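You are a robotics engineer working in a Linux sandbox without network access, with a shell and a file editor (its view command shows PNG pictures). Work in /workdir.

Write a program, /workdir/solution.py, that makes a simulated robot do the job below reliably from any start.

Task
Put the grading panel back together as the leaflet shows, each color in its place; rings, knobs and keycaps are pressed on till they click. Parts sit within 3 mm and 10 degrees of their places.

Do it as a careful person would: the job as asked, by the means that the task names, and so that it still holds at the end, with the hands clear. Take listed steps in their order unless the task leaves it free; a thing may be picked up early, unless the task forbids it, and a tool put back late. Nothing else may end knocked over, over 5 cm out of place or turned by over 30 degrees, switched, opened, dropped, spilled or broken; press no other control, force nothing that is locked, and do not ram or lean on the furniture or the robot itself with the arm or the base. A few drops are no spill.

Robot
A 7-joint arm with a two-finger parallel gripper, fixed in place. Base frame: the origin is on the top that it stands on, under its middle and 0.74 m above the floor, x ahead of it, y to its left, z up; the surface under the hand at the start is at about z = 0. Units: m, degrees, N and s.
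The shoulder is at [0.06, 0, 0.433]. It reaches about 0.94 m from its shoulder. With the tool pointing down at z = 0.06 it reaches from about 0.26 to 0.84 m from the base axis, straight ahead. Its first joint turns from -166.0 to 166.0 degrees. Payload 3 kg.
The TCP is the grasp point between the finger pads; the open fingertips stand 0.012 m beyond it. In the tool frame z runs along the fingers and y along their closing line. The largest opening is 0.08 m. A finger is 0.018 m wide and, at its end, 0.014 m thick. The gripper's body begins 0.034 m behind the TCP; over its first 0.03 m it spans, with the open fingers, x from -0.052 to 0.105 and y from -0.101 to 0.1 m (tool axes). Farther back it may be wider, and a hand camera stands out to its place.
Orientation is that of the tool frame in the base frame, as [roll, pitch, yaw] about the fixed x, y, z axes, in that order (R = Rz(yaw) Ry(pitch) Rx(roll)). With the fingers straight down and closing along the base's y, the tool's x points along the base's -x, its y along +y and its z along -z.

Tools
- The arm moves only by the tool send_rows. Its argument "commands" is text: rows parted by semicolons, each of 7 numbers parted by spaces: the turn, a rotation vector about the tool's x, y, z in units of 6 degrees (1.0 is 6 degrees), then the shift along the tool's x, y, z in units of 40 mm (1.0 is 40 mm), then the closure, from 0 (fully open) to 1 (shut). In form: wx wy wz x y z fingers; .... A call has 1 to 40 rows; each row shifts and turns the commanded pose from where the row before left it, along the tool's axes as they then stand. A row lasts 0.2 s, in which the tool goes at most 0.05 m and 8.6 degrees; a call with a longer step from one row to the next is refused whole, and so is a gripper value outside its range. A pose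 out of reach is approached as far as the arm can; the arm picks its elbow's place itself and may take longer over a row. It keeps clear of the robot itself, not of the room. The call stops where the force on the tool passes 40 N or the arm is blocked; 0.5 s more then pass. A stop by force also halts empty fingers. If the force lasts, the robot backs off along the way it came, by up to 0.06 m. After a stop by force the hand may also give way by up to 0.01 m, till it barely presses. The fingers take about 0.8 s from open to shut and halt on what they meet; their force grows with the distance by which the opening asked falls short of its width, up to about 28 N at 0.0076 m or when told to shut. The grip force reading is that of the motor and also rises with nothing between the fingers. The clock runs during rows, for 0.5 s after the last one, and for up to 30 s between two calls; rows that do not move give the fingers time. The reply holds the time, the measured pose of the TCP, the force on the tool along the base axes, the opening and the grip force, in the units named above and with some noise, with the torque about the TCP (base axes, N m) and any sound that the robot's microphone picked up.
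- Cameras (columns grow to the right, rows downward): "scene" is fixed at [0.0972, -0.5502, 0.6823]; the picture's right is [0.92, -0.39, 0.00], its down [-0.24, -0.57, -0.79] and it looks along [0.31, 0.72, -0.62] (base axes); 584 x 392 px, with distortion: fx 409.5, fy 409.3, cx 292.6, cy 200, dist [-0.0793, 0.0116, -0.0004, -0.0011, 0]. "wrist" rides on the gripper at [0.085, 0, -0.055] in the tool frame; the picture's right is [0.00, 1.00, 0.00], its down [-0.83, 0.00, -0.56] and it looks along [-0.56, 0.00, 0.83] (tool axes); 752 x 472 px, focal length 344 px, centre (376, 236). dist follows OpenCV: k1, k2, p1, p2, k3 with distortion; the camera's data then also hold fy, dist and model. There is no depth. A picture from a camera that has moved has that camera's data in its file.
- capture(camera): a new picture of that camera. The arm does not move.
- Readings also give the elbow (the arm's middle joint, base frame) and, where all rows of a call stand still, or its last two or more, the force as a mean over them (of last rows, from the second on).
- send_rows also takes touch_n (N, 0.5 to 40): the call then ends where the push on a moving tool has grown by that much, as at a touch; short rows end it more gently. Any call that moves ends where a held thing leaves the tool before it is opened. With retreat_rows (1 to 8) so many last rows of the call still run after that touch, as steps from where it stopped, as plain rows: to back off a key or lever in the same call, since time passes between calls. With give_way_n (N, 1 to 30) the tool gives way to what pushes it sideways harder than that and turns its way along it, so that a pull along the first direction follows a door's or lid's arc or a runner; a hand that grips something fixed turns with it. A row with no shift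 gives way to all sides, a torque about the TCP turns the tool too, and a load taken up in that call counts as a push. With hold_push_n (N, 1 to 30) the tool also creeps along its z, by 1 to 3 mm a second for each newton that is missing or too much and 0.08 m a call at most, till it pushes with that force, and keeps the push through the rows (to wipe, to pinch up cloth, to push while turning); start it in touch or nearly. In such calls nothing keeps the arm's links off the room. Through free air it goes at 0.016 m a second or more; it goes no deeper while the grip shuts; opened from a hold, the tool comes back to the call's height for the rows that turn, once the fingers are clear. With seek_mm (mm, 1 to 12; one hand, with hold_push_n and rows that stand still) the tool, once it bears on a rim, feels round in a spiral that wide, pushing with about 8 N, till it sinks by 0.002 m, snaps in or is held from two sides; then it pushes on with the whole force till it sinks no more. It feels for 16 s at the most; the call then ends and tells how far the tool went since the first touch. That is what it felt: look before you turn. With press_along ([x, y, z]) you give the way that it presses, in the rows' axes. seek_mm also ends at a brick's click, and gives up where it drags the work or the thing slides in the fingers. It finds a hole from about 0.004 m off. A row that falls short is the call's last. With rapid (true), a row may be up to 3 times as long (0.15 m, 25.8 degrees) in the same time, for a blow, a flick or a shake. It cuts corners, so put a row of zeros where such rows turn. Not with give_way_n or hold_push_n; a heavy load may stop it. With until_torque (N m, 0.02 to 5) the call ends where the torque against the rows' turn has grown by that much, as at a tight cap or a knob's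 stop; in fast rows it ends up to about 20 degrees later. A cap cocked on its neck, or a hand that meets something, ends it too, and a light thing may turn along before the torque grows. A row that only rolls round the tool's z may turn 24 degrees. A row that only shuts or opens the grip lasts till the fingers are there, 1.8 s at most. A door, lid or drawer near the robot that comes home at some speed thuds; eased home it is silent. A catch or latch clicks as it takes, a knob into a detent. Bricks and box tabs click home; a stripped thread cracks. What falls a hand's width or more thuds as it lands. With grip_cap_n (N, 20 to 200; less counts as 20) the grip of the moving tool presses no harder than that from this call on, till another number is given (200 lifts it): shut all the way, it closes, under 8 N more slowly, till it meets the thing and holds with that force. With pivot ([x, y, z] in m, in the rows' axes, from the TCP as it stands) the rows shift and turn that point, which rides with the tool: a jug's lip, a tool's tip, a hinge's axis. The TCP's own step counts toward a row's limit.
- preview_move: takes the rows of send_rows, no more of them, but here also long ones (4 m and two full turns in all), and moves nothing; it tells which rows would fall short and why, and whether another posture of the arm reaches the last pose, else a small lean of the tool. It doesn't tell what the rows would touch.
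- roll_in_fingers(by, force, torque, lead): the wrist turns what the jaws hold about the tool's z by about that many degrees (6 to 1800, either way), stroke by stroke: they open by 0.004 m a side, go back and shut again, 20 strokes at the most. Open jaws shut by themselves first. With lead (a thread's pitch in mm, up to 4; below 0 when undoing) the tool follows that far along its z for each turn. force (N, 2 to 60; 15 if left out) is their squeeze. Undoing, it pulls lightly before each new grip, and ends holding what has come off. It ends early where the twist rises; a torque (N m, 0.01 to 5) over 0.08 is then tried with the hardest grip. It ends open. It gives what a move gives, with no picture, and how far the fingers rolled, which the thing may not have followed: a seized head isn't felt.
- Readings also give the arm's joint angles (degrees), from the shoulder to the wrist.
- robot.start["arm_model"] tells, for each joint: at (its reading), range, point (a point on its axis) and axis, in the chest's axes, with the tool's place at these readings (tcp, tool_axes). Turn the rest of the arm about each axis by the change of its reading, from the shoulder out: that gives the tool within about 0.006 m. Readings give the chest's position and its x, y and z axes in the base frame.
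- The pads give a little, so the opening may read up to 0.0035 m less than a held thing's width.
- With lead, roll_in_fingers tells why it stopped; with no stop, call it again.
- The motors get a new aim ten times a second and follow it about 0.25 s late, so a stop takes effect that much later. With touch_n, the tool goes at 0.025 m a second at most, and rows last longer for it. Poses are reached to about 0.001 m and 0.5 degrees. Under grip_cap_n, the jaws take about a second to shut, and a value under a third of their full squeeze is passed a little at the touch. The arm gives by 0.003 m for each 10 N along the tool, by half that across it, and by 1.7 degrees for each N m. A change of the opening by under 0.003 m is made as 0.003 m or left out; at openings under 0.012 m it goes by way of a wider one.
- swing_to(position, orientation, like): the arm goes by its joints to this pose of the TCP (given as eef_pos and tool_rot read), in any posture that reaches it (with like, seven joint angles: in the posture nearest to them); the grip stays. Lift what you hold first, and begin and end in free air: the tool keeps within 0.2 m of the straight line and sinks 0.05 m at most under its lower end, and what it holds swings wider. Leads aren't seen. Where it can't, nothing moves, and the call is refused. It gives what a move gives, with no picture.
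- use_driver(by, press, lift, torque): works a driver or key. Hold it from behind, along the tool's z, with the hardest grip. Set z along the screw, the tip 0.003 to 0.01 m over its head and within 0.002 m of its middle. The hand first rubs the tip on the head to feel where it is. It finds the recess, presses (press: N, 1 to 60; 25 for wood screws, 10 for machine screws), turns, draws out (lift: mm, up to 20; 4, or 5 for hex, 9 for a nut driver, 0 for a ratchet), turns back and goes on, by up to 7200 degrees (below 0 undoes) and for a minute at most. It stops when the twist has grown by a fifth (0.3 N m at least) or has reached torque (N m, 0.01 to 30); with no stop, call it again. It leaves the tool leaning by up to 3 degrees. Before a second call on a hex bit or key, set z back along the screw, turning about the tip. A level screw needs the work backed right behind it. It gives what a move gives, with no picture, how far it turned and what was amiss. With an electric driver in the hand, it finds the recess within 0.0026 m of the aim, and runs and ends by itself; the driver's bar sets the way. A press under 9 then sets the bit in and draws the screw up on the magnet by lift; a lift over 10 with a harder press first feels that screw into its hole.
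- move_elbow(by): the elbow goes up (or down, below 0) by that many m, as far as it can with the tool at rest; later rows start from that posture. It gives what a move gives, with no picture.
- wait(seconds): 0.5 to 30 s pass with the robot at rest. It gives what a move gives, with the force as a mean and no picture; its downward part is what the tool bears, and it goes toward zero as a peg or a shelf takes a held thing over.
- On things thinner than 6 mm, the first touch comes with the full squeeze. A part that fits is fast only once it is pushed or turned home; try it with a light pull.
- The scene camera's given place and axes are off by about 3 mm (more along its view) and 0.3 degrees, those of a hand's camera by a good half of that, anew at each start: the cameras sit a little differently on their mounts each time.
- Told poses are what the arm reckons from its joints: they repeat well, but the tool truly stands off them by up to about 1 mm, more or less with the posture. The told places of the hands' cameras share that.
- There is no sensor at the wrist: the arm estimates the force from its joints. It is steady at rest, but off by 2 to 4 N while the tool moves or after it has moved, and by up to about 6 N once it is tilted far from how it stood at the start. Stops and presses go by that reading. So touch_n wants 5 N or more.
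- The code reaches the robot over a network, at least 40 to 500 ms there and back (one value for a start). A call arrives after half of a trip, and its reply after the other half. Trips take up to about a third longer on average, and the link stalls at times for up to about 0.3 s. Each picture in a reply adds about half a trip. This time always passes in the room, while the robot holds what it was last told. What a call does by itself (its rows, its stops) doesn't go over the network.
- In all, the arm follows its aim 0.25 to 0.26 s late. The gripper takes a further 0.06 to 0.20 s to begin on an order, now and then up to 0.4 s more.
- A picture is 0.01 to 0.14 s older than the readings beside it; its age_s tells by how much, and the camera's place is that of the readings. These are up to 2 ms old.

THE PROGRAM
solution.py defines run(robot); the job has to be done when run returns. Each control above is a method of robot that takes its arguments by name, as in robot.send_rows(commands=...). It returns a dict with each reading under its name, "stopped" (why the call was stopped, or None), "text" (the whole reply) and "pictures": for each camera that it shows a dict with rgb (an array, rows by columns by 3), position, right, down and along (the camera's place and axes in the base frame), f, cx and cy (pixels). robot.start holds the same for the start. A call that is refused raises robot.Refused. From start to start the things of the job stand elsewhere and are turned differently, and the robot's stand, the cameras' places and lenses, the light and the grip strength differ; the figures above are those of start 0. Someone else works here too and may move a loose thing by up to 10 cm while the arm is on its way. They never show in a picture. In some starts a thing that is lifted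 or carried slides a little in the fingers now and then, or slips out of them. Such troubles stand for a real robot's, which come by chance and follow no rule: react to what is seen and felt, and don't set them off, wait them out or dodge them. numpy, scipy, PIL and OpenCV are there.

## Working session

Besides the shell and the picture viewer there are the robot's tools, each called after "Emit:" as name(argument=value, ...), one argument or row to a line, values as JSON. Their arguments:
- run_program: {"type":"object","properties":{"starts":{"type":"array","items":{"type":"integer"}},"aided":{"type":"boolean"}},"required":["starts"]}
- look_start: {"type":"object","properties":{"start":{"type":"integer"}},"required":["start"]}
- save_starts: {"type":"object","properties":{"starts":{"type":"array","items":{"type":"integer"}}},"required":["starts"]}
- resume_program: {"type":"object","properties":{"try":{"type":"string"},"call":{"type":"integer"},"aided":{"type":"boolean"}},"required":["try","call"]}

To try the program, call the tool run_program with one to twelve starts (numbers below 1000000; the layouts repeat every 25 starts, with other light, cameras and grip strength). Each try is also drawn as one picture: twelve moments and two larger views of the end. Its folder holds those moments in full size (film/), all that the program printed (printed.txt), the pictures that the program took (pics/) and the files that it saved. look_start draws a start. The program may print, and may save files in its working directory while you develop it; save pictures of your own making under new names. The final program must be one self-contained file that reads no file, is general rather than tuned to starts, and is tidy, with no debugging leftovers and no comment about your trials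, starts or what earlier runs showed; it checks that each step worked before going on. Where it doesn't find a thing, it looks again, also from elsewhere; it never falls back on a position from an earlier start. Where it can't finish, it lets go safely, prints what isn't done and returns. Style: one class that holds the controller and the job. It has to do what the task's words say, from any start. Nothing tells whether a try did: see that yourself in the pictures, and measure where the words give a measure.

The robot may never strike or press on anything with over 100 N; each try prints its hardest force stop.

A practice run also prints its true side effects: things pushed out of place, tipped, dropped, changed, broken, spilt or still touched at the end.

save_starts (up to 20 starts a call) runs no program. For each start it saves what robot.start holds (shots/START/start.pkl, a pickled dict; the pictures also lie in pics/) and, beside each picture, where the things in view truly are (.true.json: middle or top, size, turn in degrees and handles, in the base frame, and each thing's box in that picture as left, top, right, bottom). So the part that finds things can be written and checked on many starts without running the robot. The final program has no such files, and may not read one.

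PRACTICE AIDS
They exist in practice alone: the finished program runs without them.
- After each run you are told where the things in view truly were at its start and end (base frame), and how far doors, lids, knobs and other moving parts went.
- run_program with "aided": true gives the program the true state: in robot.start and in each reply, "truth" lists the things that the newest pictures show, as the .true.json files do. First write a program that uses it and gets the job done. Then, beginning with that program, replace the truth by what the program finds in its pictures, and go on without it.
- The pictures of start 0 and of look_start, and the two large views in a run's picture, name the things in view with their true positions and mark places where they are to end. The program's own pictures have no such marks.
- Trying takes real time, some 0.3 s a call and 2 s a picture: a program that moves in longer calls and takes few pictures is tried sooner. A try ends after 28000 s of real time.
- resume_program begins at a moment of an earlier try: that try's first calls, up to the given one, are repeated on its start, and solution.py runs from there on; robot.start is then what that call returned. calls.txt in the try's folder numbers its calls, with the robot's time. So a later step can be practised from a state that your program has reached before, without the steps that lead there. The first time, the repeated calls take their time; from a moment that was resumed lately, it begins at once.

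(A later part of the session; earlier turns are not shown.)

```bash
cd /workdir; cat src/c_see.py
```

```text
    # ---------------------------------------------------------------- pictures

    def make_view(self, picture):
        """Wraps a picture of the hand camera together with the tool's pose in it."""
        rgb = np.ascontiguousarray(picture["rgb"], np.uint8)
        told = camera_axes(picture)
        view = Record(rgb=rgb, told_origin=np.array(picture["position"], float), told_axes=told,
                      focal=picture["f"], centre=np.array([picture["cx"], picture["cy"]]) - 0.5,
                      tones=cv2.GaussianBlur(tones(rgb), (0, 0), 0.8),
                      colours=cv2.GaussianBlur(opponents(rgb), (0, 0), 0.8),
                      free=np.ones(rgb.shape[:2], np.float32))
        view.tool_axes = told @ self.mount_axes.T
        view.tool = view.told_origin - view.tool_axes @ self.mount_place
        self.correct(view, self.mount_error)
        for side in (-1, 1):
            self.blank(view, view.free, finger_points(self.state["opening"], side)
                       @ view.tool_axes.T + view.tool)
        self.blank(view, view.free, box_points(PLATE, 0.02))
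        return view

    def look(self):
        return self.make_view(self.robot.capture(camera="wrist")["pictures"]["wrist"])

    @staticmethod
    def correct(view, error):
        """Moves the camera by an error of its mount, given in mm and degrees."""
        view.origin = view.told_origin + view.told_axes @ error[:3] / 1000
        view.axes = view.told_axes @ turn(error[3:], 1.0)

    @staticmethod
    def blank(view, mask, points):
        """Clears the pixels that a convex body covers."""
        points = points[(points - view.origin) @ view.axes[:, 2] > 0.01]
        if len(points):
            hull = cv2.convexHull(np.round(project(view, points)).astype(np.int32))
            cv2.fillConvexPoly(mask, hull, 0)
            cv2.polylines(mask, [hull], True, 0, 3)

    # ---------------------------------------------------------------- the panel

    @staticmethod
    def on_panel(panel, uv, height=PANEL_TOP):
        """Base-frame points of a panel (x, y, z of its foot, yaw), from places on it."""
        uv = np.asarray(uv, float)
        return (panel[:3] + uv[..., :1] * heading(panel[3]) + uv[..., 1:] * heading(panel[3] + 90)
                + height * UP)

    def panel_uv(self, points):
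        return ((points - self.panel[:3]) @ turn(UP, self.panel[3]))[..., :2]

    def seated_part(self, seat, panel=None):
        """The part of a seat as it stands once it is home."""
        panel = self.panel if panel is None else panel
        kind = KINDS[seat.kind]
        return Record(kind=seat.kind, colour=seat.colour, axes=turn(UP, panel[3]),
                      centre=self.on_panel(panel, seat.uv, kind.seated + kind.height / 2))

    @staticmethod
    def mark_pattern(form, u, v):
        """Where a mark has ink, and the surroundings that it is matched in."""
        radius = np.hypot(u, v)
        if form == "circle":
            return abs(radius - 0.0115) < 0.0013, abs(radius - 0.0116) < 0.0027
        if form == "bar":
            return (abs(u) < 0.0093) & (abs(v) < 0.0014), (abs(u) < 0.012) & (abs(v) < 0.0028)
        return (radius < 0.0035) & (radius > (0.0023 if form == "loop" else -1)), radius < 0.005

    def panel_drawing(self, pitch):
        """The panel from above in its present state, with a strip of table round it."""
        half = PANEL_HALF + 0.012
        u, v = np.meshgrid(*[np.arange(-h, h, 0.001) + 0.0005 for h in half])
        image = np.full(u.shape + (3,), 130, np.float32)
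        image[(abs(u) < PANEL_HALF[0]) & (abs(v) < PANEL_HALF[1])] = PAINT["panel"]
        for form, colour, (mu, mv) in MARKS:
            image[self.mark_pattern(form, u - mu, v - mv)[0]] = PAINT[colour]
            if form != "loop" and mv > 0:
                lower = 0.019 if form == "circle" else 0.005
                image[(abs(u - mu) < 0.009) & (abs(v - mv + lower) < 0.002)] = 125
        for seat in sorted(self.seats, key=lambda seat: seat.kind != "ring"):
            radius = np.hypot(u - seat.uv[0], v - seat.uv[1])
            if seat.done:
                image[radius < KINDS[seat.kind].width / 2] = PAINT[seat.colour]
            elif seat.kind != "ring":
                image[radius < (0.018 if seat.kind == "ball" else 0.004)] = (
                    35 if seat.kind == "ball" else 170)
        size = tuple(int(n) for n in np.round(2 * half / pitch))
        return tones(cv2.resize(image, size, interpolation=cv2.INTER_AREA))

    def match_drawing(self, view, middle, span, yaws, pitch):
        """The best (score, panel pose) for each yaw, in a square round middle."""
        drawing = cv2.GaussianBlur(self.panel_drawing(pitch), (0, 0), 0.8)
        image = cv2.GaussianBlur(view.tones, (0, 0), pitch / 0.0025)
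        mean = image.mean((0, 1))
        image = (image - mean) * view.free[..., None]
        ticks = np.arange(-span, span, pitch) + pitch / 2
        grid = np.stack(np.meshgrid(ticks, ticks), -1)
        found = []
        for yaw in yaws:
            frame = np.array([middle[0], middle[1], 0.0, yaw])
            flat = sample(image, project(view, self.on_panel(frame, grid)))
            flat[::2, ::2] += 0.05
            _, score, _, corner = cv2.minMaxLoc(cv2.matchTemplate(flat, drawing, cv2.TM_CCOEFF_NORMED))
            uv = (np.array(corner) + np.array(drawing.shape[1::-1]) / 2) * pitch - span
            found.append((score, np.r_[self.on_panel(frame, uv, 0.0), yaw]))
        return sorted(found, key=lambda item: -item[0])

    def search_panel(self, view):
        """Looks for the panel anywhere in a picture; true if its print was found."""
        middle = on_level(view, view.centre, PANEL_TOP)
        tried = []
        for _, rough in self.match_drawing(view, middle, 0.56, range(0, 360, 5), 0.004):
            if any(abs(wrap(rough[3] - yaw)) < 12 for yaw in tried):
                continue
            tried.append(rough[3])
            _, guess = self.match_drawing(view, rough, 0.19, rough[3] + np.arange(-5, 6), 0.0015)[0]
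            if self.track_panel(view, guess, needed=9):
                return True
            if len(tried) == 4:
                break
        return False

    def match_marks(self, view, panel, reach):
        """The places of the visible marks on the panel and their pixels."""
        free = view.free.copy()
        for seat in self.seats:
            if seat.done:
                self.blank(view, free, self.body(self.seated_part(seat, panel)))
            elif seat.kind in ("knob", "keycap"):
                half, top = POSTS[seat.kind]
                post = np.vstack([rim(half, PANEL_TOP), rim(half, top)])
                self.blank(view, free, post + self.on_panel(panel, seat.uv, 0.0))
        if self.held:
            self.blank(view, free, self.body(self.carried(view)))
        pitch = 0.0004
        margin = int(reach / pitch)
        places, pixels = [], []
        for form, colour, uv in MARKS:
            half = {"circle": 37, "bar": 31}.get(form, 13) + margin
            ticks = np.arange(-half, half + 1) * pitch
            grid = np.stack(np.meshgrid(ticks, ticks), -1)
            inner = (slice(margin, -margin),) * 2
            lookup = project(view, self.on_panel(panel, grid + uv))
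            ink, around = self.mark_pattern(form, *np.moveaxis(grid[inner], -1, 0))
            mask = around & (sample(free, lookup[inner]) > 0.99)
            if mask.sum() < (0.45 if form == "circle" else 0.85) * around.sum():
                continue
            patch = sample(view.tones, lookup) @ (tones(PAINT[colour]) - tones(PAINT["panel"]))
            pixel = np.linalg.norm(self.on_panel(panel, uv) - view.origin) / view.focal
            pattern = cv2.GaussianBlur(ink.astype(np.float32), (0, 0), max(1.0, pixel / pitch))
            scores = np.nan_to_num(cv2.matchTemplate(
                patch, pattern, cv2.TM_CCOEFF_NORMED, mask=mask.astype(np.float32)), posinf=0.0)
            _, score, _, (i, j) = cv2.minMaxLoc(scores)
            if 0.72 < score <= 1.0 and 0 < min(i, j) and max(i, j) < 2 * margin:
                shift = np.array([i + vertex(*scores[j, i - 1:i + 2]),
                                  j + vertex(*scores[j - 1:j + 2, i])]) - margin
                places.append(uv)
                pixels.append(project(view, self.on_panel(panel, uv + shift * pitch)))
        return np.reshape(places, (-1, 2)), np.reshape(pixels, (-1, 2))

    def track_panel(self, view, guess=None, needed=3):
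        """Refines the panel's pose from its marks; true if enough of them agree."""
        panel = self.panel if guess is None else guess
        scale = np.array([0.001, 0.001, 0.001, 0.5])
        for reach in (0.006, 0.002):
            places, pixels = self.match_marks(view, panel, reach)
            if len(places) < needed:
                return False

            def misses(step, start=panel, places=places, pixels=pixels):
                pose = start + step * scale
                seen = project(view, self.on_panel(pose, places)) - pixels
                return np.r_[seen.ravel(), 0.02 * step, 300 * pose[2]]

            fit = least_squares(misses, np.zeros(4), loss="soft_l1", f_scale=0.4)
            panel = panel + fit.x * scale
        agreeing = np.linalg.norm(fit.fun[:pixels.size].reshape(-1, 2), axis=1) < 1.5
        if agreeing.sum() < max(needed, 0.6 * len(places)):
            return False
        self.panel = panel
        return True

    def fit_mount(self, sightings):
        """Solves for the error of the camera's mount from (view, places, pixels) of the marks."""
        scale = np.array([0.001, 0.001, 0.001, 1.0])
        weights = np.array([0, 0, 0.3, 0, 0.1, 0.1, 0.1, 1, 1, 1])

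        def misses(x):
            for view, places, pixels in sightings:
                self.correct(view, x[4:])
                yield project(view, self.on_panel(x[:4] * scale, places)) - pixels

        fit = least_squares(lambda x: np.r_[np.vstack(list(misses(x))).ravel(), weights * x],
                            np.r_[self.panel / scale, self.mount_error], loss="soft_l1", f_scale=0.4)
        self.panel, self.mount_error = fit.x[:4] * scale, fit.x[4:]

    # ---------------------------------------------------------------- the parts

    @staticmethod
    def body(part):
        """Points whose convex hull is the part."""
        kind = KINDS[part.kind]
        radius = kind.width / 2
        profile = kind.profile or [(radius * np.sin(a), radius * (1 - np.cos(a)))
                                   for a in np.linspace(0.2, np.pi - 0.2, 9)]
        points = [rim(half, z - kind.height / 2, part.kind == "keycap") for half, z in profile]
        return np.vstack(points) @ part.axes.T + part.centre

    def outline(self, view, part):
        """Points on the edges that a part shows, and the outward normals of their images."""
        kind = KINDS[part.kind]
        loops = []
        if part.kind == "ball":
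            sight = part.centre - view.origin
            share = kind.width / 2 / np.linalg.norm(sight)
            across = unit(np.cross(sight, view.axes[:, 0]))
            frame = np.stack([across, np.cross(unit(sight), across), unit(sight)])
            loops.append(part.centre + rim(np.sqrt(1 - share ** 2), -share) @ frame * kind.width / 2)
        else:
            upright = (view.origin - part.centre) @ part.axes[:, 2] > kind.height
            pale = part.colour in ("white", "silver")
            if not (pale and upright):
                points = self.body(part)
                hull = cv2.convexHull(project(view, points).astype(np.float32), returnPoints=False)
                loops.append(points[hull[:, 0]])
            else:
                loops += [rim(half, z - kind.height / 2) @ part.axes.T + part.centre for half, z in kind.faces]
        points, normals = [], []
        for loop in loops:
            loop = np.vstack([loop, loop[:1]])
            arc = np.r_[0, np.cumsum(np.linalg.norm(np.diff(project(view, loop), axis=0), axis=1))]
            spots = [np.stack([np.interp((np.arange(40) + at) / 40 * arc[-1], arc, coordinate)
                               for coordinate in loop.T], 1) for at in (0.2, 0.5, 0.8)]
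            before, pixels, after = (project(view, spot) for spot in spots)
            normal = unit((after - before)[:, ::-1] * (1, -1))
            points.append(spots[1])
            normals.append(normal * np.sign(np.sum(normal * (pixels - pixels.mean(0)))))
        return np.vstack(points), np.vstack(normals)

    def find_edges(self, view, part, reach):
        """For each visible outline point, the offset and strength of the edge beside it."""
        points, normals = self.outline(view, part)
        pixels = project(view, points)
        shown = sample(view.free, pixels[None])[0] > 0.99
        if part.kind == "ball":
            foot = part.centre - 0.012 * UP
            shown &= np.linalg.norm(on_level(view, pixels, foot[2]) - foot, axis=1) > 0.016
        steps = np.arange(-2 * reach - 2, 2 * reach + 3) / 2
        lines = pixels[:, None] + steps[:, None] * normals[:, None]
        along = (normals[:, ::-1] * (1, -1))[:, None]
        profiles = sum(sample(view.colours, lines + k * along) for k in (-1, 0, 1)) / 3
        slopes = (profiles[:, 2:] - profiles[:, :-2]) / (profiles[..., :1].mean(1, keepdims=True) + 25)
        coloured = part.colour in HUES.get(part.kind, ())
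        strength = np.linalg.norm(slopes * ((0.3, 1, 1) if coloured else (1, 1, 1)), axis=2)
        peaks = (strength[:, 1:-1] >= strength[:, 2:]) & (strength[:, 1:-1] >= strength[:, :-2])
        merit = peaks * np.minimum(strength[:, 1:-1], 0.08) * np.exp(-0.5 * (steps[2:-2] / reach) ** 2)
        rows, best = np.arange(len(points)), merit.argmax(1) + 1
        offsets = steps[best + 1] + vertex(*(strength[rows, best + k] for k in (-1, 0, 1))) / 2
        found = strength[rows, best] * (merit.max(1) > 0) * shown
        return Record(points=points, normals=normals, offsets=offsets, strength=found, shown=shown)

    def fit_part(self, view, part, freedoms, reaches=(4, 3, 2, 2)):
        """Fits a part to the edges in a picture.

        A freedom is (shift, turn, spread): what one unit of it does to the part, and by how
        many units it may be off. A last freedom lets blur swell the outline. The result's
        quality is the share of the outline with an edge.
        """
        part = Record(**vars(part))
        shifts, turns, spreads = (np.array(column, float) for column in zip(*freedoms, (NONE, NONE, SWELL)))
        total = np.zeros(len(spreads))
        for reach in reaches:
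            edges = self.find_edges(view, part, reach)
            motions = shifts[:, None] + np.cross(np.radians(turns)[:, None], edges.points - part.centre)
            moves = project(view, edges.points + motions) - project(view, edges.points)
            slopes = (moves * edges.normals).sum(2).T
            slopes[:, -1] = 1
            offsets, step = edges.offsets - total[-1], np.zeros(len(spreads))
            for tolerance in (reach, reach / 2, reach / 3):
                weights = (edges.strength / (edges.strength + 0.04)
                           / (1 + ((offsets - slopes @ step) / tolerance) ** 2) ** 2)
                step = np.linalg.solve((slopes.T * weights) @ slopes + np.diag(spreads ** -2.0),
                                       (slopes.T * weights) @ offsets - total / spreads ** 2)
            total += step
            part.centre = part.centre + step @ shifts
            part.axes = turn(step @ turns, 1.0) @ part.axes
        edges = self.find_edges(view, part, 3)
        slack = max(0.7, 0.0004 * view.focal / np.linalg.norm(part.centre - view.origin))
        support = np.minimum(edges.strength / 0.03, 1) * np.exp(-0.5 * (edges.offsets / slack) ** 2)
        part.shown = edges.shown.mean()
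        part.quality = support.sum() / max(edges.shown.sum(), 0.6 * len(support))
        return part

    def fit_loose(self, view, part, reaches):
        """Fits a resting part, which may slide, turn about the vertical and lie a little deeper."""
        freedoms = [((0.001, 0, 0), NONE, 20), ((0, 0.001, 0), NONE, 20),
                    (0.001 * unit(part.centre - view.origin), NONE, 1)]
        if part.kind == "keycap":
            freedoms.append((NONE, UP, 30))
        fit = self.fit_part(view, part, freedoms, reaches)
        fit.centre = on_level(view, project(view, fit.centre), part.centre[2])
        return fit

    def trust(self, view, part):
        """How sure it is that a fitted part is a real one, and no print or piece of cable.

        A real part has its outline, plain ground round it and, if it is a ball, a shadow under it.
        """
        kind = KINDS[part.kind]
        pixels = project(view, np.vstack([self.body(part), part.centre + rim(0.42 * kind.width, -kind.height / 2)]))
        ways = rim(1.0, 0.0, count=48)[:, :2]
        border = pixels[(pixels @ ways.T).argmax(0)]
        scale = view.focal / np.linalg.norm(part.centre - view.origin)
        around = np.stack([border + ways * (2.5 + scale * gap) for gap in (0.002, 0.005, 0.008, 0.011)])
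        shown = sample(view.free, around) > 0.99
        if shown.mean() < 0.5:
            return 0.0
        slopes = [(sample(view.tones, around + step) - sample(view.tones, around - step)) / 2 for step in np.eye(2)]
        clutter = np.percentile(np.linalg.norm(np.dstack(slopes), axis=2)[shown], 80)
        trust = part.quality * np.interp(clutter, (0.035, 0.07), (1.0, 0.4))
        if part.kind == "ball":
            foot = part.centre - kind.height / 2 * UP
            pixels = project(view, self.outline(view, part)[0])
            pixels += 2.0 * unit(pixels - pixels.mean(0))
            nearest = np.argsort(np.linalg.norm(on_level(view, pixels, foot[2]) - foot, axis=1))[:8]
            shadow = (np.median(sample(view.tones, around)[shown][:, 0])
                      - np.median(sample(view.tones, pixels[None, nearest])[0, :, 0]))
            trust *= np.interp(shadow, (0.05, 0.2), (0.4, 1.0))
        return trust

    def shade(self, view, part):
        """The colour of a part's face and of what lies round it."""
        kind = KINDS[part.kind]
        spread = 0.75 if part.kind == "ring" else 0.5
        lift = 0.0 if part.kind == "ball" else kind.height / 2
        face = part.centre + rim(spread * kind.width / 2, lift)
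        ground = part.centre + rim(kind.width / 2 + 0.018, -kind.height / 2)
        colours = []
        for points in (face, ground):
            pixels = project(view, points)[None]
            shown = sample(view.free, pixels)[0] > 0.99
            values = sample(view.rgb, pixels)[0][shown]
            colours.append(np.median(values, axis=0) if len(values) else np.ones(3))
        return colours

    def name_colour(self, view, part):
        """The colour of a fitted part, or None if no such part has it."""
        face, ground = self.shade(view, part)
        hue, saturation, _ = cv2.cvtColor(np.float32(face)[None, None], cv2.COLOR_RGB2HSV)[0, 0]
        part.lightness = face.mean() / max(ground.mean(), 1.0)
        if saturation > 0.33 and part.kind in HUES:
            hues = {**HUES["knob"], **HUES["keycap"]}
            colour = min(hues, key=lambda name: abs(wrap(hues[name] - hue)))
            return colour if colour in HUES[part.kind] else None
        if part.kind == "ball" and (saturation < 0.33 or part.lightness < 0.5):
            return "grey"
        if saturation < 0.33 and part.kind == "ring":
            return "silver"
        return "white" if part.kind == "knob" and part.lightness > 1.05 else None

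    def colour_guesses(self, view, floor):
        """Rough places of coloured knobs and keycaps, from patches of their hues."""
        hsv = cv2.cvtColor(cv2.GaussianBlur(view.rgb, (0, 0), 1).astype(np.float32), cv2.COLOR_RGB2HSV)
        vivid = (hsv[..., 1] > 0.36) & (hsv[..., 2] > 25) & (view.free > 0)
        names = [(kind, colour) for kind in HUES for colour in HUES[kind]]
        nearest = np.argmin([abs(wrap(hsv[..., 0] - HUES[kind][colour])) for kind, colour in names], 0)
        for index, (kind, colour) in enumerate(names):
            mask = cv2.morphologyEx(np.uint8(vivid & (nearest == index)), cv2.MORPH_OPEN, np.ones((3, 3)))
            _, _, stats, middles = cv2.connectedComponentsWithStats(mask)
            for area, pixel in zip(stats[1:, cv2.CC_STAT_AREA], middles[1:]):
                centre = on_level(view, pixel, floor + KINDS[kind].height / 2)
                depth = (centre - view.origin) @ view.axes[:, 2]
                if 0.3 < area / (0.02 * view.focal / depth) ** 2 < 3.0:
                    yield [Record(kind=kind, colour=colour, centre=centre, axes=turn(UP, yaw))
                           for yaw in ((0, 22, 45, 67) if kind == "keycap" else (0,))]

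    def round_guesses(self, view, kind, floor):
        """Rough places of balls, rings or white knobs, from the circles that they show."""
        image = cv2.GaussianBlur(view.tones, (0, 0), 0.8)
        slopes = (cv2.Sobel(image, cv2.CV_32F, 1, 0) + 1j * cv2.Sobel(image, cv2.CV_32F, 0, 1)) / 8
        energy = (abs(slopes) ** 2).sum(2)
        doubled = (slopes ** 2).sum(2) / (energy + 0.007 ** 2) * view.free
        field = np.float32(np.dstack([doubled.real, doubled.imag]))
        busy = cv2.blur(np.float32(energy / (energy + 0.04 ** 2)), (5, 5))
        shape = KINDS[kind]
        radii, height = ([shape.width / 2], shape.height / 2) if kind == "ball" else (
            [half for half, _ in shape.faces], shape.faces[0][1])
        pixels = np.float32(np.stack(np.meshgrid(*[np.arange(0, n, 2) for n in busy.shape[::-1]]), -1))
        centres = on_level(view, pixels, floor + height)
        sight = centres - view.origin
        axes, spokes = np.eye(3)[:2], np.float32(rim(1.0, 0.0, count=20))
        if kind == "ball":
            across = unit(np.cross(sight, UP))
            axes, spokes = [across, np.cross(unit(sight), across)], spokes[spokes[:, 1] < 0.7]
        a, b = (np.float32(project(view, centres + 0.001 * axis) - pixels) * 1000 for axis in axes)
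        scores = np.zeros(pixels.shape[:2], np.float32)
        for cos, sin, _ in spokes:
            spoke = a * cos + b * sin
            x, y = np.moveaxis(unit(b * cos - a * sin), -1, 0)
            for radius in radii:
                value = sample(field, pixels + radius * spoke)
                scores -= (value[..., 0] * (x * x - y * y) + value[..., 1] * 2 * x * y) / len(radii)
            scores -= 0.6 * sample(busy, pixels + (radii[0] + 0.01) * spoke)
        scores *= (np.linalg.norm(sight, axis=2) < 0.7) / len(spokes)
        peaks = (scores == cv2.dilate(scores, np.ones((3, 3)))) & (scores > 0.3)
        colour = {"ball": "grey", "ring": "silver", "knob": "white"}[kind]
        for index in np.argsort(-scores[peaks])[:25]:
            centre = centres[peaks][index] + (shape.height / 2 - height) * UP
            yield [Record(kind=kind, colour=colour, centre=centre, axes=np.eye(3))]

    def detect(self, view):
        """The loose parts in a picture, each with one sighting, the surest first."""
        wanted = {(seat.kind, seat.colour) for seat in self.seats if not seat.done}
        guesses = [[part] for part in self.parts if self.in_sight(view, part)]
        guesses += self.colour_guesses(view, TRAY_FLOOR)
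        for kind, colours in (("ball", ("black", "grey", "white")), ("ring", ("silver",)), ("knob", ("white",))):
            if any((kind, colour) in wanted for colour in colours):
                guesses += self.round_guesses(view, kind, TRAY_FLOOR)
        fits = []
        for starts in guesses:
            first = starts[0]
            if self.on_table(first.centre):
                reaches = (4, 3, 2, 2) if first.colour in HUES.get(first.kind, ()) else (2, 2, 2)
                fit = max((self.fit_loose(view, start, reaches) for start in starts), key=lambda fit: fit.quality)
                colour = fit.quality > 0.45 and fit.shown > 0.6 and self.name_colour(view, fit)
                if colour == fit.colour or (colour and fit.kind == "ball"):
                    fit.trust = self.trust(view, fit)
                    fits.append(fit)
        found = []
        for fit in sorted(fits, key=lambda fit: -fit.trust):
            if fit.trust > 0.3 and not any(self.overlap(fit, other) for other in found):
                found.append(fit)
        return found

    @staticmethod
    def overlap(part, other):
        room = 0.4 * (KINDS[part.kind].width + KINDS[other.kind].width)
        return np.linalg.norm((part.centre - other.centre)[:2]) < room

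    def in_sight(self, view, part):
        """Whether a picture would show all of a part, from near enough."""
        sight = part.centre - view.origin
        border = project(view, part.centre + 1.2 * (self.body(part) - part.centre))
        return (np.linalg.norm(sight) < 0.65 and unit(sight)[2] < -0.55
                and sample(view.free, border[None]).min() > 0.99)

    def on_table(self, point):
        """Whether a loose part could rest on the table at this point."""
        if polar(point)[0] > 1.0 or (np.all(point[:2] > np.add(PLATE[0][:2], 0.02))
                                     and np.all(point[:2] < np.subtract(PLATE[1][:2], 0.02))):
            return False
        return self.panel is None or np.any(abs(self.panel_uv(point)) > PANEL_HALF)
```

```bash
cd /workdir; cat src/d_search.py src/e_plan.py
```

```text
    # ---------------------------------------------------------------- looking round

    @staticmethod
    def lookout(target, twist=180):
        """A high pose from which the camera sees a point on the table."""
        distance, bearing = polar(target)
        stand = np.clip(distance, 0.35, 0.44)
        lean = CAMERA_PITCH - np.degrees(np.arctan2(distance - stand + 0.10, SURVEY_HEIGHT + 0.08))
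        return tool_pose(np.r_[SHOULDER[:2], SURVEY_HEIGHT] + stand * heading(bearing), bearing + twist,
                         np.clip(lean, 0, 40) * (twist == 180))

    def scan(self, around):
        """Yields pictures from high up that cover the table, beginning near a point."""
        targets = [(SHOULDER + distance * heading(bearing))[:2]
                   for distance, bearings in ((0.22, range(-75, 76, 30)), (0.55, range(-75, 76, 25)))
                   for bearing in bearings]
        for target in sorted(targets, key=lambda target: np.linalg.norm(target - around[:2])):
            self.swing(self.lookout(target))
            yield self.look()

    def find_panel(self, around):
        if not any(self.search_panel(view) for view in self.scan(around)):
            raise RuntimeError("the panel was not found")

    def panel_lookout(self, twist, height):
        """A pose over the panel from which the camera sees all of it."""
        yaw = polar(self.panel)[1] + twist
        return in_open(tool_pose(np.r_[self.panel[:2], height] + 0.02 * heading(yaw), yaw, 12))

    def calibrate(self):
        """Finds how the camera sits on the hand, from pictures of the panel from four sides."""
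        sightings = []
        for twist in (100, 180, 260, 340):
            pose = self.panel_lookout(twist, 0.19)
            if self.in_reach(self.route(pose)):
                self.travel(pose)
                view = self.look()
                if self.track_panel(view, needed=6) or self.search_panel(view):
                    sightings.append((view, *self.match_marks(view, self.panel, 0.002)))
        self.fit_mount(sightings)
        for view, _, _ in sightings:
            self.note(view)

    def note(self, view):
        """Brings the list of loose parts up to date with a picture."""
        found, unseen = [], self.parts
        for fit in self.detect(view):
            fit.range = np.linalg.norm(fit.centre - view.origin)
            fit.sightings = [Record(origin=view.origin, trust=fit.trust, lightness=fit.lightness)]
            part = next((part for part in unseen if self.same(part, fit)), fit)
            unseen = [other for other in unseen if other is not part]
            sightings = fit.sightings + [sighting for sighting in part.sightings
                                         if np.linalg.norm(sighting.origin - view.origin) > 0.04]
            if fit.range < 1.3 * part.range:
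                vars(part).update(vars(fit))
            part.sightings, part.seen_from = sightings[:4], view.origin
            if part.kind == "ball":
                lightness = np.median([sighting.lightness for sighting in part.sightings])
                part.colour = "black" if lightness < 0.55 else "grey" if lightness < 1.05 else "white"
            found.append(part)
        self.parts = found + [part for part in unseen if not self.in_sight(view, part)]

    @staticmethod
    def same(part, other):
        return (part.kind == other.kind and (part.kind == "ball" or part.colour == other.colour)
                and np.linalg.norm((part.centre - other.centre)[:2]) < 0.01)

    def sure_parts(self, seat=None):
        """The loose parts that were seen well from two places; with a seat, those that belong there."""
        return [part for part in self.parts if sum(sighting.trust > 0.5 for sighting in part.sightings) >= 2
                and (seat is None or (part.kind, part.colour) == (seat.kind, seat.colour))]

    def missing(self, seats):
        """Those of the seats for which too few parts are known."""
        return [seat for seat in seats if len(self.sure_parts(seat)) < sum(
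            (other.kind, other.colour) == (seat.kind, seat.colour) for other in seats)]

    def survey(self, seats, around):
        """Looks over the table till a part for each of these seats is known."""
        views = self.scan(around)
        while self.missing(seats) and (view := next(views, None)):
            self.note(view)

    # ---------------------------------------------------------------- planning grips

    @staticmethod
    def grip_pose(part, yaw, lean):
        """The pose at which the pads lie on a part's axis, the fingertips just over its foot."""
        kind = KINDS[part.kind]
        if part.kind == "keycap":
            yaw += wrap(np.degrees(np.arctan2(part.axes[1, 0], part.axes[0, 0])) - yaw, 90)
        pad = 0.009 * (np.cos(np.radians(lean)) + abs(np.sin(np.radians(lean))))
        return backed(tool_pose(part.centre + (kind.tips + pad - kind.height / 2) * UP, yaw, lean), 0.003)

    def obstacles(self, target):
        """Upright cylinders round what stands near a target, as rows of x, y, radius and top."""
        rows = [[*self.on_panel(self.panel, seat.uv)[:2], *POSTS[seat.kind]]
                for seat in self.seats if seat.kind in POSTS and not seat.done]
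        for part in self.sure_parts() + [self.seated_part(seat) for seat in self.seats if seat.done]:
            kind = KINDS[part.kind]
            radius = kind.width * (0.62 if part.kind == "keycap" else 0.5)
            rows.append([*part.centre[:2], radius, part.centre[2] + kind.height / 2])
        rows = np.reshape(rows, (-1, 4))
        distance = np.linalg.norm(rows[:, :2] - target.centre[:2], axis=1)
        return rows[(distance > 0.004) & (distance < 0.2)]

    def clearance(self, target, pose, gap):
        """The least room round the hand, open for a part, on its way in to a pose."""
        opening = KINDS[target.kind].width + 2 * gap
        fingers = np.vstack([finger_points(opening, side, 0.006) for side in (-1, 1)])
        hand = np.vstack([box_points(box, 0.008) for box in HAND])
        points = np.vstack([fingers, hand]) @ pose.axes.T + pose.position
        way = np.vstack([points[::3] + step for step in (0.015 * UP, -0.03 * pose.axes[:, 2])] + [points])
        rooms = [np.maximum(PLATE[0] - way, way - PLATE[1]).max(1).min(),
                 np.hypot(*(way[way[:, 2] > PLATE[0][2]] - SHOULDER).T[:2]).min() - TRUNK]
        low = points[points[:, 2] < 0.065]
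        for x, y, radius, top in self.obstacles(target):
            rooms.append(np.maximum(np.hypot(low[:, 0] - x, low[:, 1] - y) - radius, low[:, 2] - top).min())
        beside = (abs(self.panel_uv(points)) - PANEL_HALF).max(1)
        over_panel = np.maximum(beside, points[:, 2] - PANEL_TOP)
        rooms.append(over_panel.min() + 0.008 * (beside[0] < 0))
        rooms.append(min(over_panel[len(fingers):].min(), points[len(fingers):, 2].min() - TRAY_FLOOR))
        return min(rooms)

    def grips(self, target, gap=PICK_GAP, leans=LEANS):
        """The poses at which the hand has room to hold a part, the easiest first."""
        poses = []
        for lean in leans:
            for yaw in range(0, 360, 90 if target.kind == "keycap" else 15):
                pose = self.grip_pose(target, yaw, lean)
                if 80 < pose.twist < 375 and stretch(pose) < 0.708:
                    room = self.clearance(target, pose, gap)
                    cramped = max(0.0, 0.24 - polar(backed(pose, 0.21).position)[0])
                    pose.cost = (abs(lean) / 10 + 0.5 * (lean < 0) + abs(pose.twist - 180) / 180
                                 + max(0.0, 0.01 - room) / 0.004 + cramped / 0.04)
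                    if room > 0.002:
                        poses.append(pose)
        return sorted(poses, key=lambda pose: pose.cost)

    def reachable(self, pose):
        """Whether the arm gets to a grip by way of its hovering pose, with a little to spare."""
        if not hasattr(pose, "reachable"):
            inward = -0.003 * heading(polar(pose.position)[1])
            pose.reachable = self.in_reach(self.route(backed(pose, 0.06)) + [
                shifted(pose, 0.01 * UP), pose, shifted(pose, inward - 0.003 * UP)])
        return pose.reachable

    def pair(self, picks, places):
        """The easiest pick for which there is a place with the same lean."""
        pairs = [(pick, place) for pick in picks for place in places if pick.lean == place.lean]
        for pick, place in sorted(pairs, key=lambda pair: pair[0].cost + pair[1].cost):
            if self.reachable(pick) and self.reachable(place):
                return pick
        return None
```

```bash
cd /workdir; cat src/f_job.py; cat dev/x_log.py; cat dev/build.py dev/off.py dev/rp.py
```

```text
    # ---------------------------------------------------------------- handling a part

    def carried(self, view):
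        """The held part as it should stand in a picture."""
        return Record(kind=self.held.kind, colour=self.held.colour, axes=view.tool_axes @ self.held.axes,
                      centre=view.tool + view.tool_axes @ self.held.centre)

    def holding_pose(self, target, yaw):
        """The pose at which the held part stands where the target does."""
        pose = self.grip_pose(target, yaw, self.held.lean)
        return tool_pose(target.centre - pose.axes @ self.held.centre, pose.yaw, pose.lean)

    def pick_up(self, part, grip):
        """Looks at a part from just above and from between the fingers, then takes it."""
        kind = KINDS[part.kind]
        self.last_place = part.centre
        self.closure = 1 - (kind.width + 2 * PICK_GAP) / FULL_OPENING
        self.travel(backed(grip, 0.06))
        above = self.look()
        self.note(above)
        if part.seen_from is not above.origin:
            self.forget(part)
            raise RuntimeError("the part is no longer where it was seen")
        grip = self.grip_pose(part, grip.yaw, grip.lean)
        if self.clearance(part, grip, PICK_GAP) < 0:
            raise RuntimeError("something stands in the hand's way")
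        self.move(backed(grip, 0.035), grip, touch_n=10)
        if np.linalg.norm(self.aim.position - grip.position) > 0.004:
            raise RuntimeError("the hand met something on its way to the part")
        freedoms = [(0.001 * unit(part.centre - above.origin), NONE, 4),
                    ((0.001, 0, 0), NONE, 0.5), ((0, 0.001, 0), NONE, 0.5)]
        fit = self.fit_part(self.look(), part, freedoms, (8, 5, 3, 2, 2))
        if fit.quality < 0.35:
            self.forget(part)
            raise RuntimeError("the part is not between the fingers")
        grip = self.grip_pose(fit, grip.yaw, grip.lean)
        if np.linalg.norm(self.measured().position - grip.position) > 0.0015:
            self.move(grip, touch_n=10)
        self.set_opening(0.0)
        if not -0.0035 < self.state["opening"] - kind.width < 0.002:
            raise RuntimeError("the fingers did not close on the part as they should")
        now = self.measured()
        self.held = Record(kind=part.kind, colour=part.colour, lean=grip.lean,
                           centre=now.axes.T @ (fit.centre - now.position) * (1, 0, 1),
                           axes=grip.axes.T @ turn(UP, grip.yaw))
        self.held_lightness = part.lightness
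        self.forget(part)
        self.free_spots.append(fit)
        self.go(shifted(backed(grip, 0.006), 0.006 * UP), backed(grip, 0.06))

    def forget(self, part):
        self.parts = [other for other in self.parts if other is not part]

    def check_grip(self, view):
        """Measures where the held part sits in the fingers."""
        x, y, z = view.tool_axes.T
        freedoms = [(0.001 * x, NONE, 2), (0.001 * z, NONE, 2), (0.001 * y, NONE, 0.3), (NONE, y, 2)]
        return self.fit_part(view, self.carried(view), freedoms, (8, 5, 3, 2, 2))

    def let_go(self):
        """Opens the fingers and backs the hand away."""
        width = KINDS[self.held.kind].width if self.held else self.state["opening"]
        self.held = None
        self.set_opening(width + 2 * RELEASE_GAP)
        self.move(backed(self.aim, 0.055))

    def spot_grips(self, part, leans):
        """Poses for standing a part where an earlier one stood, in easy reach."""
        spots = [spot for spot in self.free_spots if (spot.kind == "ball") == (part.kind == "ball")
                 and 0.23 < polar(spot.centre)[0] < 0.72 and self.on_table(spot.centre)
                 and not any(self.overlap(spot, other) for other in self.sure_parts())]
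        poses = []
        for spot in sorted(spots, key=lambda spot: np.linalg.norm(spot.centre - part.centre))[:4]:
            rise = (KINDS[part.kind].height - KINDS[spot.kind].height) / 2
            target = Record(kind=part.kind, colour=part.colour, centre=spot.centre + rise * UP,
                            axes=turn(UP, polar(spot.centre)[1]))
            for pose in self.grips(target, PICK_GAP, leans):
                pose.target = target
                poses.append(pose)
        return sorted(poses, key=lambda pose: pose.cost)

    def set_down(self):
        """Stands the held part on a free spot, to be taken anew."""
        part = Record(kind=self.held.kind, colour=self.held.colour, centre=self.aim.position)
        place = next(filter(self.reachable, self.spot_grips(part, [self.held.lean])), None)
        if place is None:
            raise RuntimeError("there is no free spot for the part")
        target = place.target
        pose = self.holding_pose(target, place.yaw)
        self.travel(backed(pose, 0.06))
        self.go(shifted(pose, 0.02 * UP))
        self.move(shifted(pose, -0.006 * UP), stride=0.003, touch_n=5)
        self.let_go()
        self.last_place = target.centre
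        target.range, target.seen_from = np.inf, None
        target.sightings = [Record(origin=NONE, trust=1.0, lightness=self.held_lightness)] * 2
        self.parts.append(target)

    def press(self, force, **options):
        """Pushes straight down with a force for two seconds."""
        down = [float(value) for value in self.aim.axes.T @ -UP]
        self.send(self.still(10), hold_push_n=force, press_along=down, **options)
        self.aim = self.measured()

    def put_on(self, seat, place):
        """Sets the held part on its seat and presses it till it clicks."""
        kind = KINDS[seat.kind]
        self.travel(backed(shifted(place, 0.02 * UP), 0.035))
        view = self.look()
        if not self.track_panel(view):
            raise RuntimeError("the panel is not where it was")
        self.check_grip(view)
        home = self.holding_pose(self.seated_part(seat), place.yaw)
        above = shifted(home, (kind.entry + 0.004) * UP)
        self.go(above)
        self.settle(above)
        self.clicked = False
        if seat.kind == "ball":
            self.move(shifted(home, 0.007 * UP), stride=0.003, touch_n=6)
        else:
            self.move(shifted(home, -0.003 * UP), stride=0.003, touch_n=6)
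            for force in (20, 27):
                if not self.clicked:
                    self.press(force)
        self.let_go()
        seat.done = self.clicked or seat.kind == "ball"

    # ---------------------------------------------------------------- the job

    def fetch(self, seat):
        """Picks up a part for a seat, if it can with a lean of the hand that suits the seat."""
        self.survey([seat], self.panel if self.last_place is None else self.last_place)
        parts = self.sure_parts(seat)
        if not parts:
            raise RuntimeError("the part was not found")
        part = min(parts, key=lambda part: abs(polar(part.centre)[0] - 0.45))
        picks = self.grips(part)
        pick = (self.pair(picks, self.seat_grips(seat))
                or self.pair(picks, self.spot_grips(part, {pick.lean for pick in picks})))
        if pick is None:
            raise RuntimeError("no grip on the part is in reach")
        self.pick_up(part, pick)

    def seat_grips(self, seat):
        """The poses for holding a part on its seat; steep leans only if nothing else reaches it."""
        places = self.grips(self.seated_part(seat), RELEASE_GAP)
        gentle = [place for place in places if abs(place.lean) <= 28]
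        return gentle if any(map(self.reachable, gentle)) else places

    def fill(self, seat):
        """Brings a part to a seat, starting over where something goes amiss."""
        for _ in range(6):
            try:
                if not self.held:
                    self.fetch(seat)
                places = [place for place in self.seat_grips(seat) if place.lean == self.held.lean]
                place = next(filter(self.reachable, places), None)
                if place:
                    self.put_on(seat, place)
                else:
                    self.set_down()
            except RuntimeError as trouble:
                print(f"{seat.colour} {seat.kind}: {trouble}")
                self.recover()
            if seat.done:
                return

    def recover(self):
        """Gets the hand clear after something went amiss."""
        if self.held and self.state["opening"] < 0.6 * KINDS[self.held.kind].width:
            self.held = None
            self.last_place = self.aim.position
        if self.aim.position[2] < 0.06:
            if self.held:
                self.move(backed(shifted(self.aim, 0.02 * UP), 0.035))
            else:
                self.let_go()

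    def run(self):
        if not self.search_panel(self.make_view(self.robot.start["pictures"]["wrist"])):
            self.find_panel(self.aim.position)
        self.calibrate()
        self.survey(self.seats, self.panel)
        for step in self.steps:
            for seat in sorted(step, key=lambda seat: polar(self.seated_part(seat).centre)[0]
                               * (seat.kind != "ball")):
                self.fill(seat)
        self.travel(self.panel_lookout(180, 0.19))
        self.look()
        for seat in self.seats:
            if not seat.done:
                print(f"Not done: a {seat.colour} {seat.kind} is not on its seat.")


def run(robot):
    PanelJob(robot).run()
import json as _json, time as _time, pickle as _pickle, traceback as _tb
_log=open('log.txt','w')
def _L(*a): print(*a,file=_log); _log.flush()
def _r(x,n=1): return [round(float(v),n) for v in np.ravel(x)]
_KNOWN=('stopped','text','t','eef_pos','tool_rot','wrist_force','wrist_torque','opening','grip_force','joint angles','elbow',"joints allow a turn about the tool's z of",'chest position','chest axes','truth','pictures','mean force')
class _Proxy:
    def __init__(s,r): s.r=r; s.start=r.start; s.Refused=r.Refused; s.n=0; s.truth=None; s.pics=0; s.known={}
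    def __getattr__(s,name):
        def call(**k):
            s.n+=1
            try: r=getattr(s.r,name)(**k)
            except s.Refused as e: _L(s.n,name,'REFUSED',e); raise
            o={a:(b if not isinstance(b,list) else _r(b,2)) for a,b in k.items() if a!='commands'}
            if name=='capture':
                s.truth=r.get('truth'); _L(s.n,'capture')
                T=s.truth or []
                if isinstance(T,dict): T=T.get('things',[])
                for t in T:
                    old=s.known.setdefault(t['name'],[])
                    if all(np.linalg.norm(np.array(t['centre'])-o)>.004 for o in old):
                        old.append(np.array(t['centre']))
                        if s.n>35 and (t['centre'][2]<.026 or t['tilt']>8): _L('   TRUTH new',t['name'],t['centre'],t['yaw'],t['tilt'])
            elif name=='preview_move': _L(s.n,'preview',len(k['commands'].split(';')),'ok' if 'fall short' not in r['text'] else r['text'][:260].replace('\n',' '))
            else: _L(s.n,name,len(k.get('commands','').split(';')),o,'t',r['t'],_r(np.array(r['eef_pos'])*1e3),r['tool_rot'],'F',r['wrist_force'],'op',r['opening'],r['grip_force'],'J',[int(j) for j in r['joint angles']],(r['stopped'] or '')[:110],{a:b for a,b in r.items() if a not in _KNOWN} or '')
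            return r
        return call
def _wrap(name,before=None,after=None):
    f=getattr(PanelJob,name)
    def g(self,*a,**k):
        if before: before(self,*a,**k)
        r=f(self,*a,**k)
        if after: after(self,r,*a,**k)
        return r
    setattr(PanelJob,name,g)
def _P(p): return 'pose %s yaw %.0f twist %.0f lean %.0f'%(_r(p.position*1e3),p.yaw,p.twist,p.lean)
def _near(J,c):
    T=J.robot.truth or []
    if isinstance(T,dict): T=T.get('things',[])
    T=[t for t in T if np.linalg.norm(np.array(t['centre'])-c)<.025]
    return [(t['name'],t['centre'],t['yaw'],t['tilt']) for t in T]
_wrap('fill',lambda J,s:_L('=== FILL',s.kind,s.colour,s.uv,_r(J.seated_part(s).centre*1e3)))
_wrap('pick_up',lambda J,p,g:_L('-- pick',p.kind,p.colour,_r(p.centre*1e3),_P(g)),lambda J,r,p,g:_L('   held',_r(J.held.centre*1e3,2),'hover',_r(p.centre*1e3),'q %.2f'%p.quality,'close',_r(J.free_spots[-1].centre*1e3),'q %.2f'%J.free_spots[-1].quality))
_wrap('put_on',lambda J,s,g,*a:_L('-- put',_P(g)),lambda J,r,s,g,*a:_L('   done',s.done))
_wrap('set_down',lambda J:_L('-- set_down'))
_wrap('recover',lambda J:_L('!! recover',_tb.format_exc().strip().splitlines()[-1]))
_wrap('track_panel',None,lambda J,r,*a,**k:_L('   panel',r,None if J.panel is None else _r(J.panel*[1e3,1e3,1e3,1],2)))
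_wrap('note',None,lambda J,r,v:_L('   note',len(J.parts),'sure',len(J.sure_parts()),'missing',[(s.colour,s.kind) for s in J.missing([s for s in J.seats if not s.done])][:5]))
_wrap('calibrate',None,lambda J,r:_L('   mount',_r(J.mount_error,2)))
_states=[]
def _after_look(J,v):
    J.robot.pics+=1
    _states.append(dict(call=J.robot.n,state={a:b for a,b in J.state.items() if a not in('pictures','text','truth')},panel=J.panel,err=J.mount_error,held=J.held and dict(vars(J.held)),done=[s.done for s in J.seats],parts=[dict(vars(p)) for p in J.parts],truth=J.robot.truth))
_wrap('look',None,_after_look)
_fp=PanelJob.check_grip
def _cg(J,v):
    c=J.carried(v); x,y,z=v.tool_axes.T
    f=J.fit_part(v,c,[(0.001*x,NONE,2),(0.001*z,NONE,2),(0.001*y,NONE,0.3),(NONE,y,2)],(8,5,3,2,2))
    _L('   inhand d',_r(v.tool_axes.T@(f.centre-c.centre)*1e3,2),'rot',_r(v.tool_axes.T@Rotation.from_matrix(f.axes@c.axes.T).as_rotvec(degrees=True)),'q %.2f'%f.quality,'at',_r(c.centre*1e3),_near(J,c.centre))
    return _fp(J,v)
PanelJob.check_grip=_cg
_run=run
def run(robot):
    t=_time.time(); p=_Proxy(robot)
    try: _run(p)
    finally:
        _pickle.dump(_states,open('states.pkl','wb')); print('calls',p.n,'pics',p.pics,'real %.0f s'%(_time.time()-t))
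import sys,glob
src=''.join(open(f).read() for f in sorted(glob.glob('/workdir/src/?_*.py')))
for extra in sys.argv[1:]: src+='\n'+open(extra).read()
compile(src,'s','exec')
open('/workdir/solution.py','w').write(src)
print(len(src.splitlines()),'lines')
import sys,json,pickle,glob,time
import numpy as np,cv2
sys.path.insert(0,'/workdir/dev')
import os
if os.path.exists('/workdir/src/b_init.py'):
    src=''.join(open(f).read() for f in sorted(glob.glob('/workdir/src/?_*.py')))
else:
    src=open('/workdir/src/a_head.py').read()+'''class PanelJob:
    def __init__(self,robot):
        self.state=robot.start; self.panel=None; self.held=None; self.mount_error=np.zeros(6)
        self.seats=[Record(kind=k,colour=c,uv=uv,done=False) for st in LEAFLET for k,c,uv in st]
        p=robot.start['pictures']['wrist']; R=Rotation.from_euler('xyz',robot.start['tool_rot'],degrees=True).as_matrix()
        self.mount_axes=R.T@Rotation.from_matrix(np.stack([p[k] for k in ('right','down','along')],1)).as_matrix(); self.mount_place=R.T@(p['position']-robot.start['eef_pos'])
'''+open('/workdir/src/c_see.py').read()
open('/tmp/sol_off.py','w').write(src)
exec(compile(src,'/tmp/sol_off.py','exec'))
from lay import *
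def job(i): return PanelJob(Record(start=pickle.load(open(f'/workdir/shots/{i}/start.pkl','rb')),Refused=ValueError))
def loadpic(f):
    p=json.load(open(f[:-4]+'.json')); p['rgb']=cv2.imread(f)[...,::-1].copy(); p['position']=np.array(p['position']); return p
TR=[('keycap','purple'),('knob','white'),('keycap','yellow'),('keycap','teal'),('knob','white'),('keycap','orange'),('knob','red'),('keycap','purple'),('knob','green'),('keycap','yellow'),('knob','blue'),('keycap','orange'),('knob','white'),('keycap','teal')]
def truth(i):
    t=layout(i%25); o,a=room(i%25); g=[x for x in t if x['name']=='green knob']
    if g: d=np.array(g[0]['centre'][:2])-o; a=np.degrees(np.arctan2(d[1],d[0]))+90
    out=[(k,c,q) for (k,c),q in zip(TR,tray@R2(a).T+o)]
    for x in t:
        if x['name']=='trackball ring': out.append(('ring','silver',np.array(x['centre'][:2])))
        elif 'trackball' in x['name']: out.append(('ball',x['name'].split()[0],np.array(x['centre'][:2])))
    return out
def draw(J,view,parts,s=1):
    im=cv2.resize(view.rgb,None,fx=s,fy=s,interpolation=cv2.INTER_CUBIC)
    for p in parts:
        for q in project(view,J.outline(view,p)[0]): cv2.circle(im,tuple(np.round((q+.5)*s-.5).astype(int)),0,(0,255,0),-1)
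        q=project(view,p.centre)*s; cv2.putText(im,'%s %.2f'%((p.colour or '?')[:2],getattr(p,'quality',0)),(int(q[0])+8,int(q[1])-8),0,.4,(255,255,0),1)
    return im
def judge(J,view,i,parts,tol=.012):
    T=truth(i); used=set(); good=[];bad=[];miss=[]
    for p in parts:
        m=[k for k,t in enumerate(T) if t[0]==p.kind and np.linalg.norm(t[2]-p.centre[:2])<tol]
        if m: used.add(m[0]); good.append((p,T[m[0]]))
        else: bad.append(p)
    for k,t in enumerate(T):
        px=project(view,np.r_[t[2],.012]+rim(KINDS[t[0]].width/2+.003,0))
        if k not in used and sample(view.free,px[None]).min()>.99: miss.append(t)
    return good,bad,miss
import sys; sys.path.insert(0,'/workdir/dev')
from off import *
def states(run): return pickle.load(open(f'/workdir/runs/{run}/states.pkl','rb'))
def picfile(run,call):
    F=sorted(glob.glob('/workdir/runs/%s/pics/*_wrist.png'%run),key=lambda f:int(os.path.basename(f).split('_')[0]))
    if call==0: return F[0]
    S=_S.setdefault(run,None) or states(run); _S[run]=S
    return F[1+[x['call'] for x in S].index(call)]
_S={}
def restore(run,call):
    S=_S.setdefault(run,None) or states(run); _S[run]=S
    s=[x for x in S if x['call']==call][0]
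    st=dict(S[0]['state']); J=job(0)
    p0=loadpic(picfile(run,0)); 
    J.state=s['state']; J.aim=J.measured(); J.panel=s['panel']; J.mount_error=s['err']
    pic=loadpic(picfile(run,call))
    A=camera_axes(p0); R0=np.diag([-1.,1,-1])
    J.mount_axes=J.aim.axes.T@camera_axes(pic); J.mount_place=J.aim.axes.T@(pic['position']-J.aim.position)
    J.held=s['held'] and Record(**s['held'])
    for seat,d in zip(J.seats,s['done']): seat.done=d
    J.parts=[Record(**p) for p in s['parts']]
    return J,J.make_view(pic),s

def sheet(items,out='/workdir/dev/a.jpg',cols=2,s=.85):
    ims=[]
    for im,label in items:
        im=cv2.resize(np.ascontiguousarray(im[...,::-1]),None,fx=s,fy=s,interpolation=cv2.INTER_AREA if s<1 else cv2.INTER_CUBIC); cv2.putText(im,str(label),(3,14),0,.45,(0,255,255),1); ims.append(im)
    ims+=[0*ims[0]]*(-len(ims)%cols)
    cv2.imwrite(out,np.vstack([np.hstack(ims[i:i+cols]) for i in range(0,len(ims),cols)]))
```

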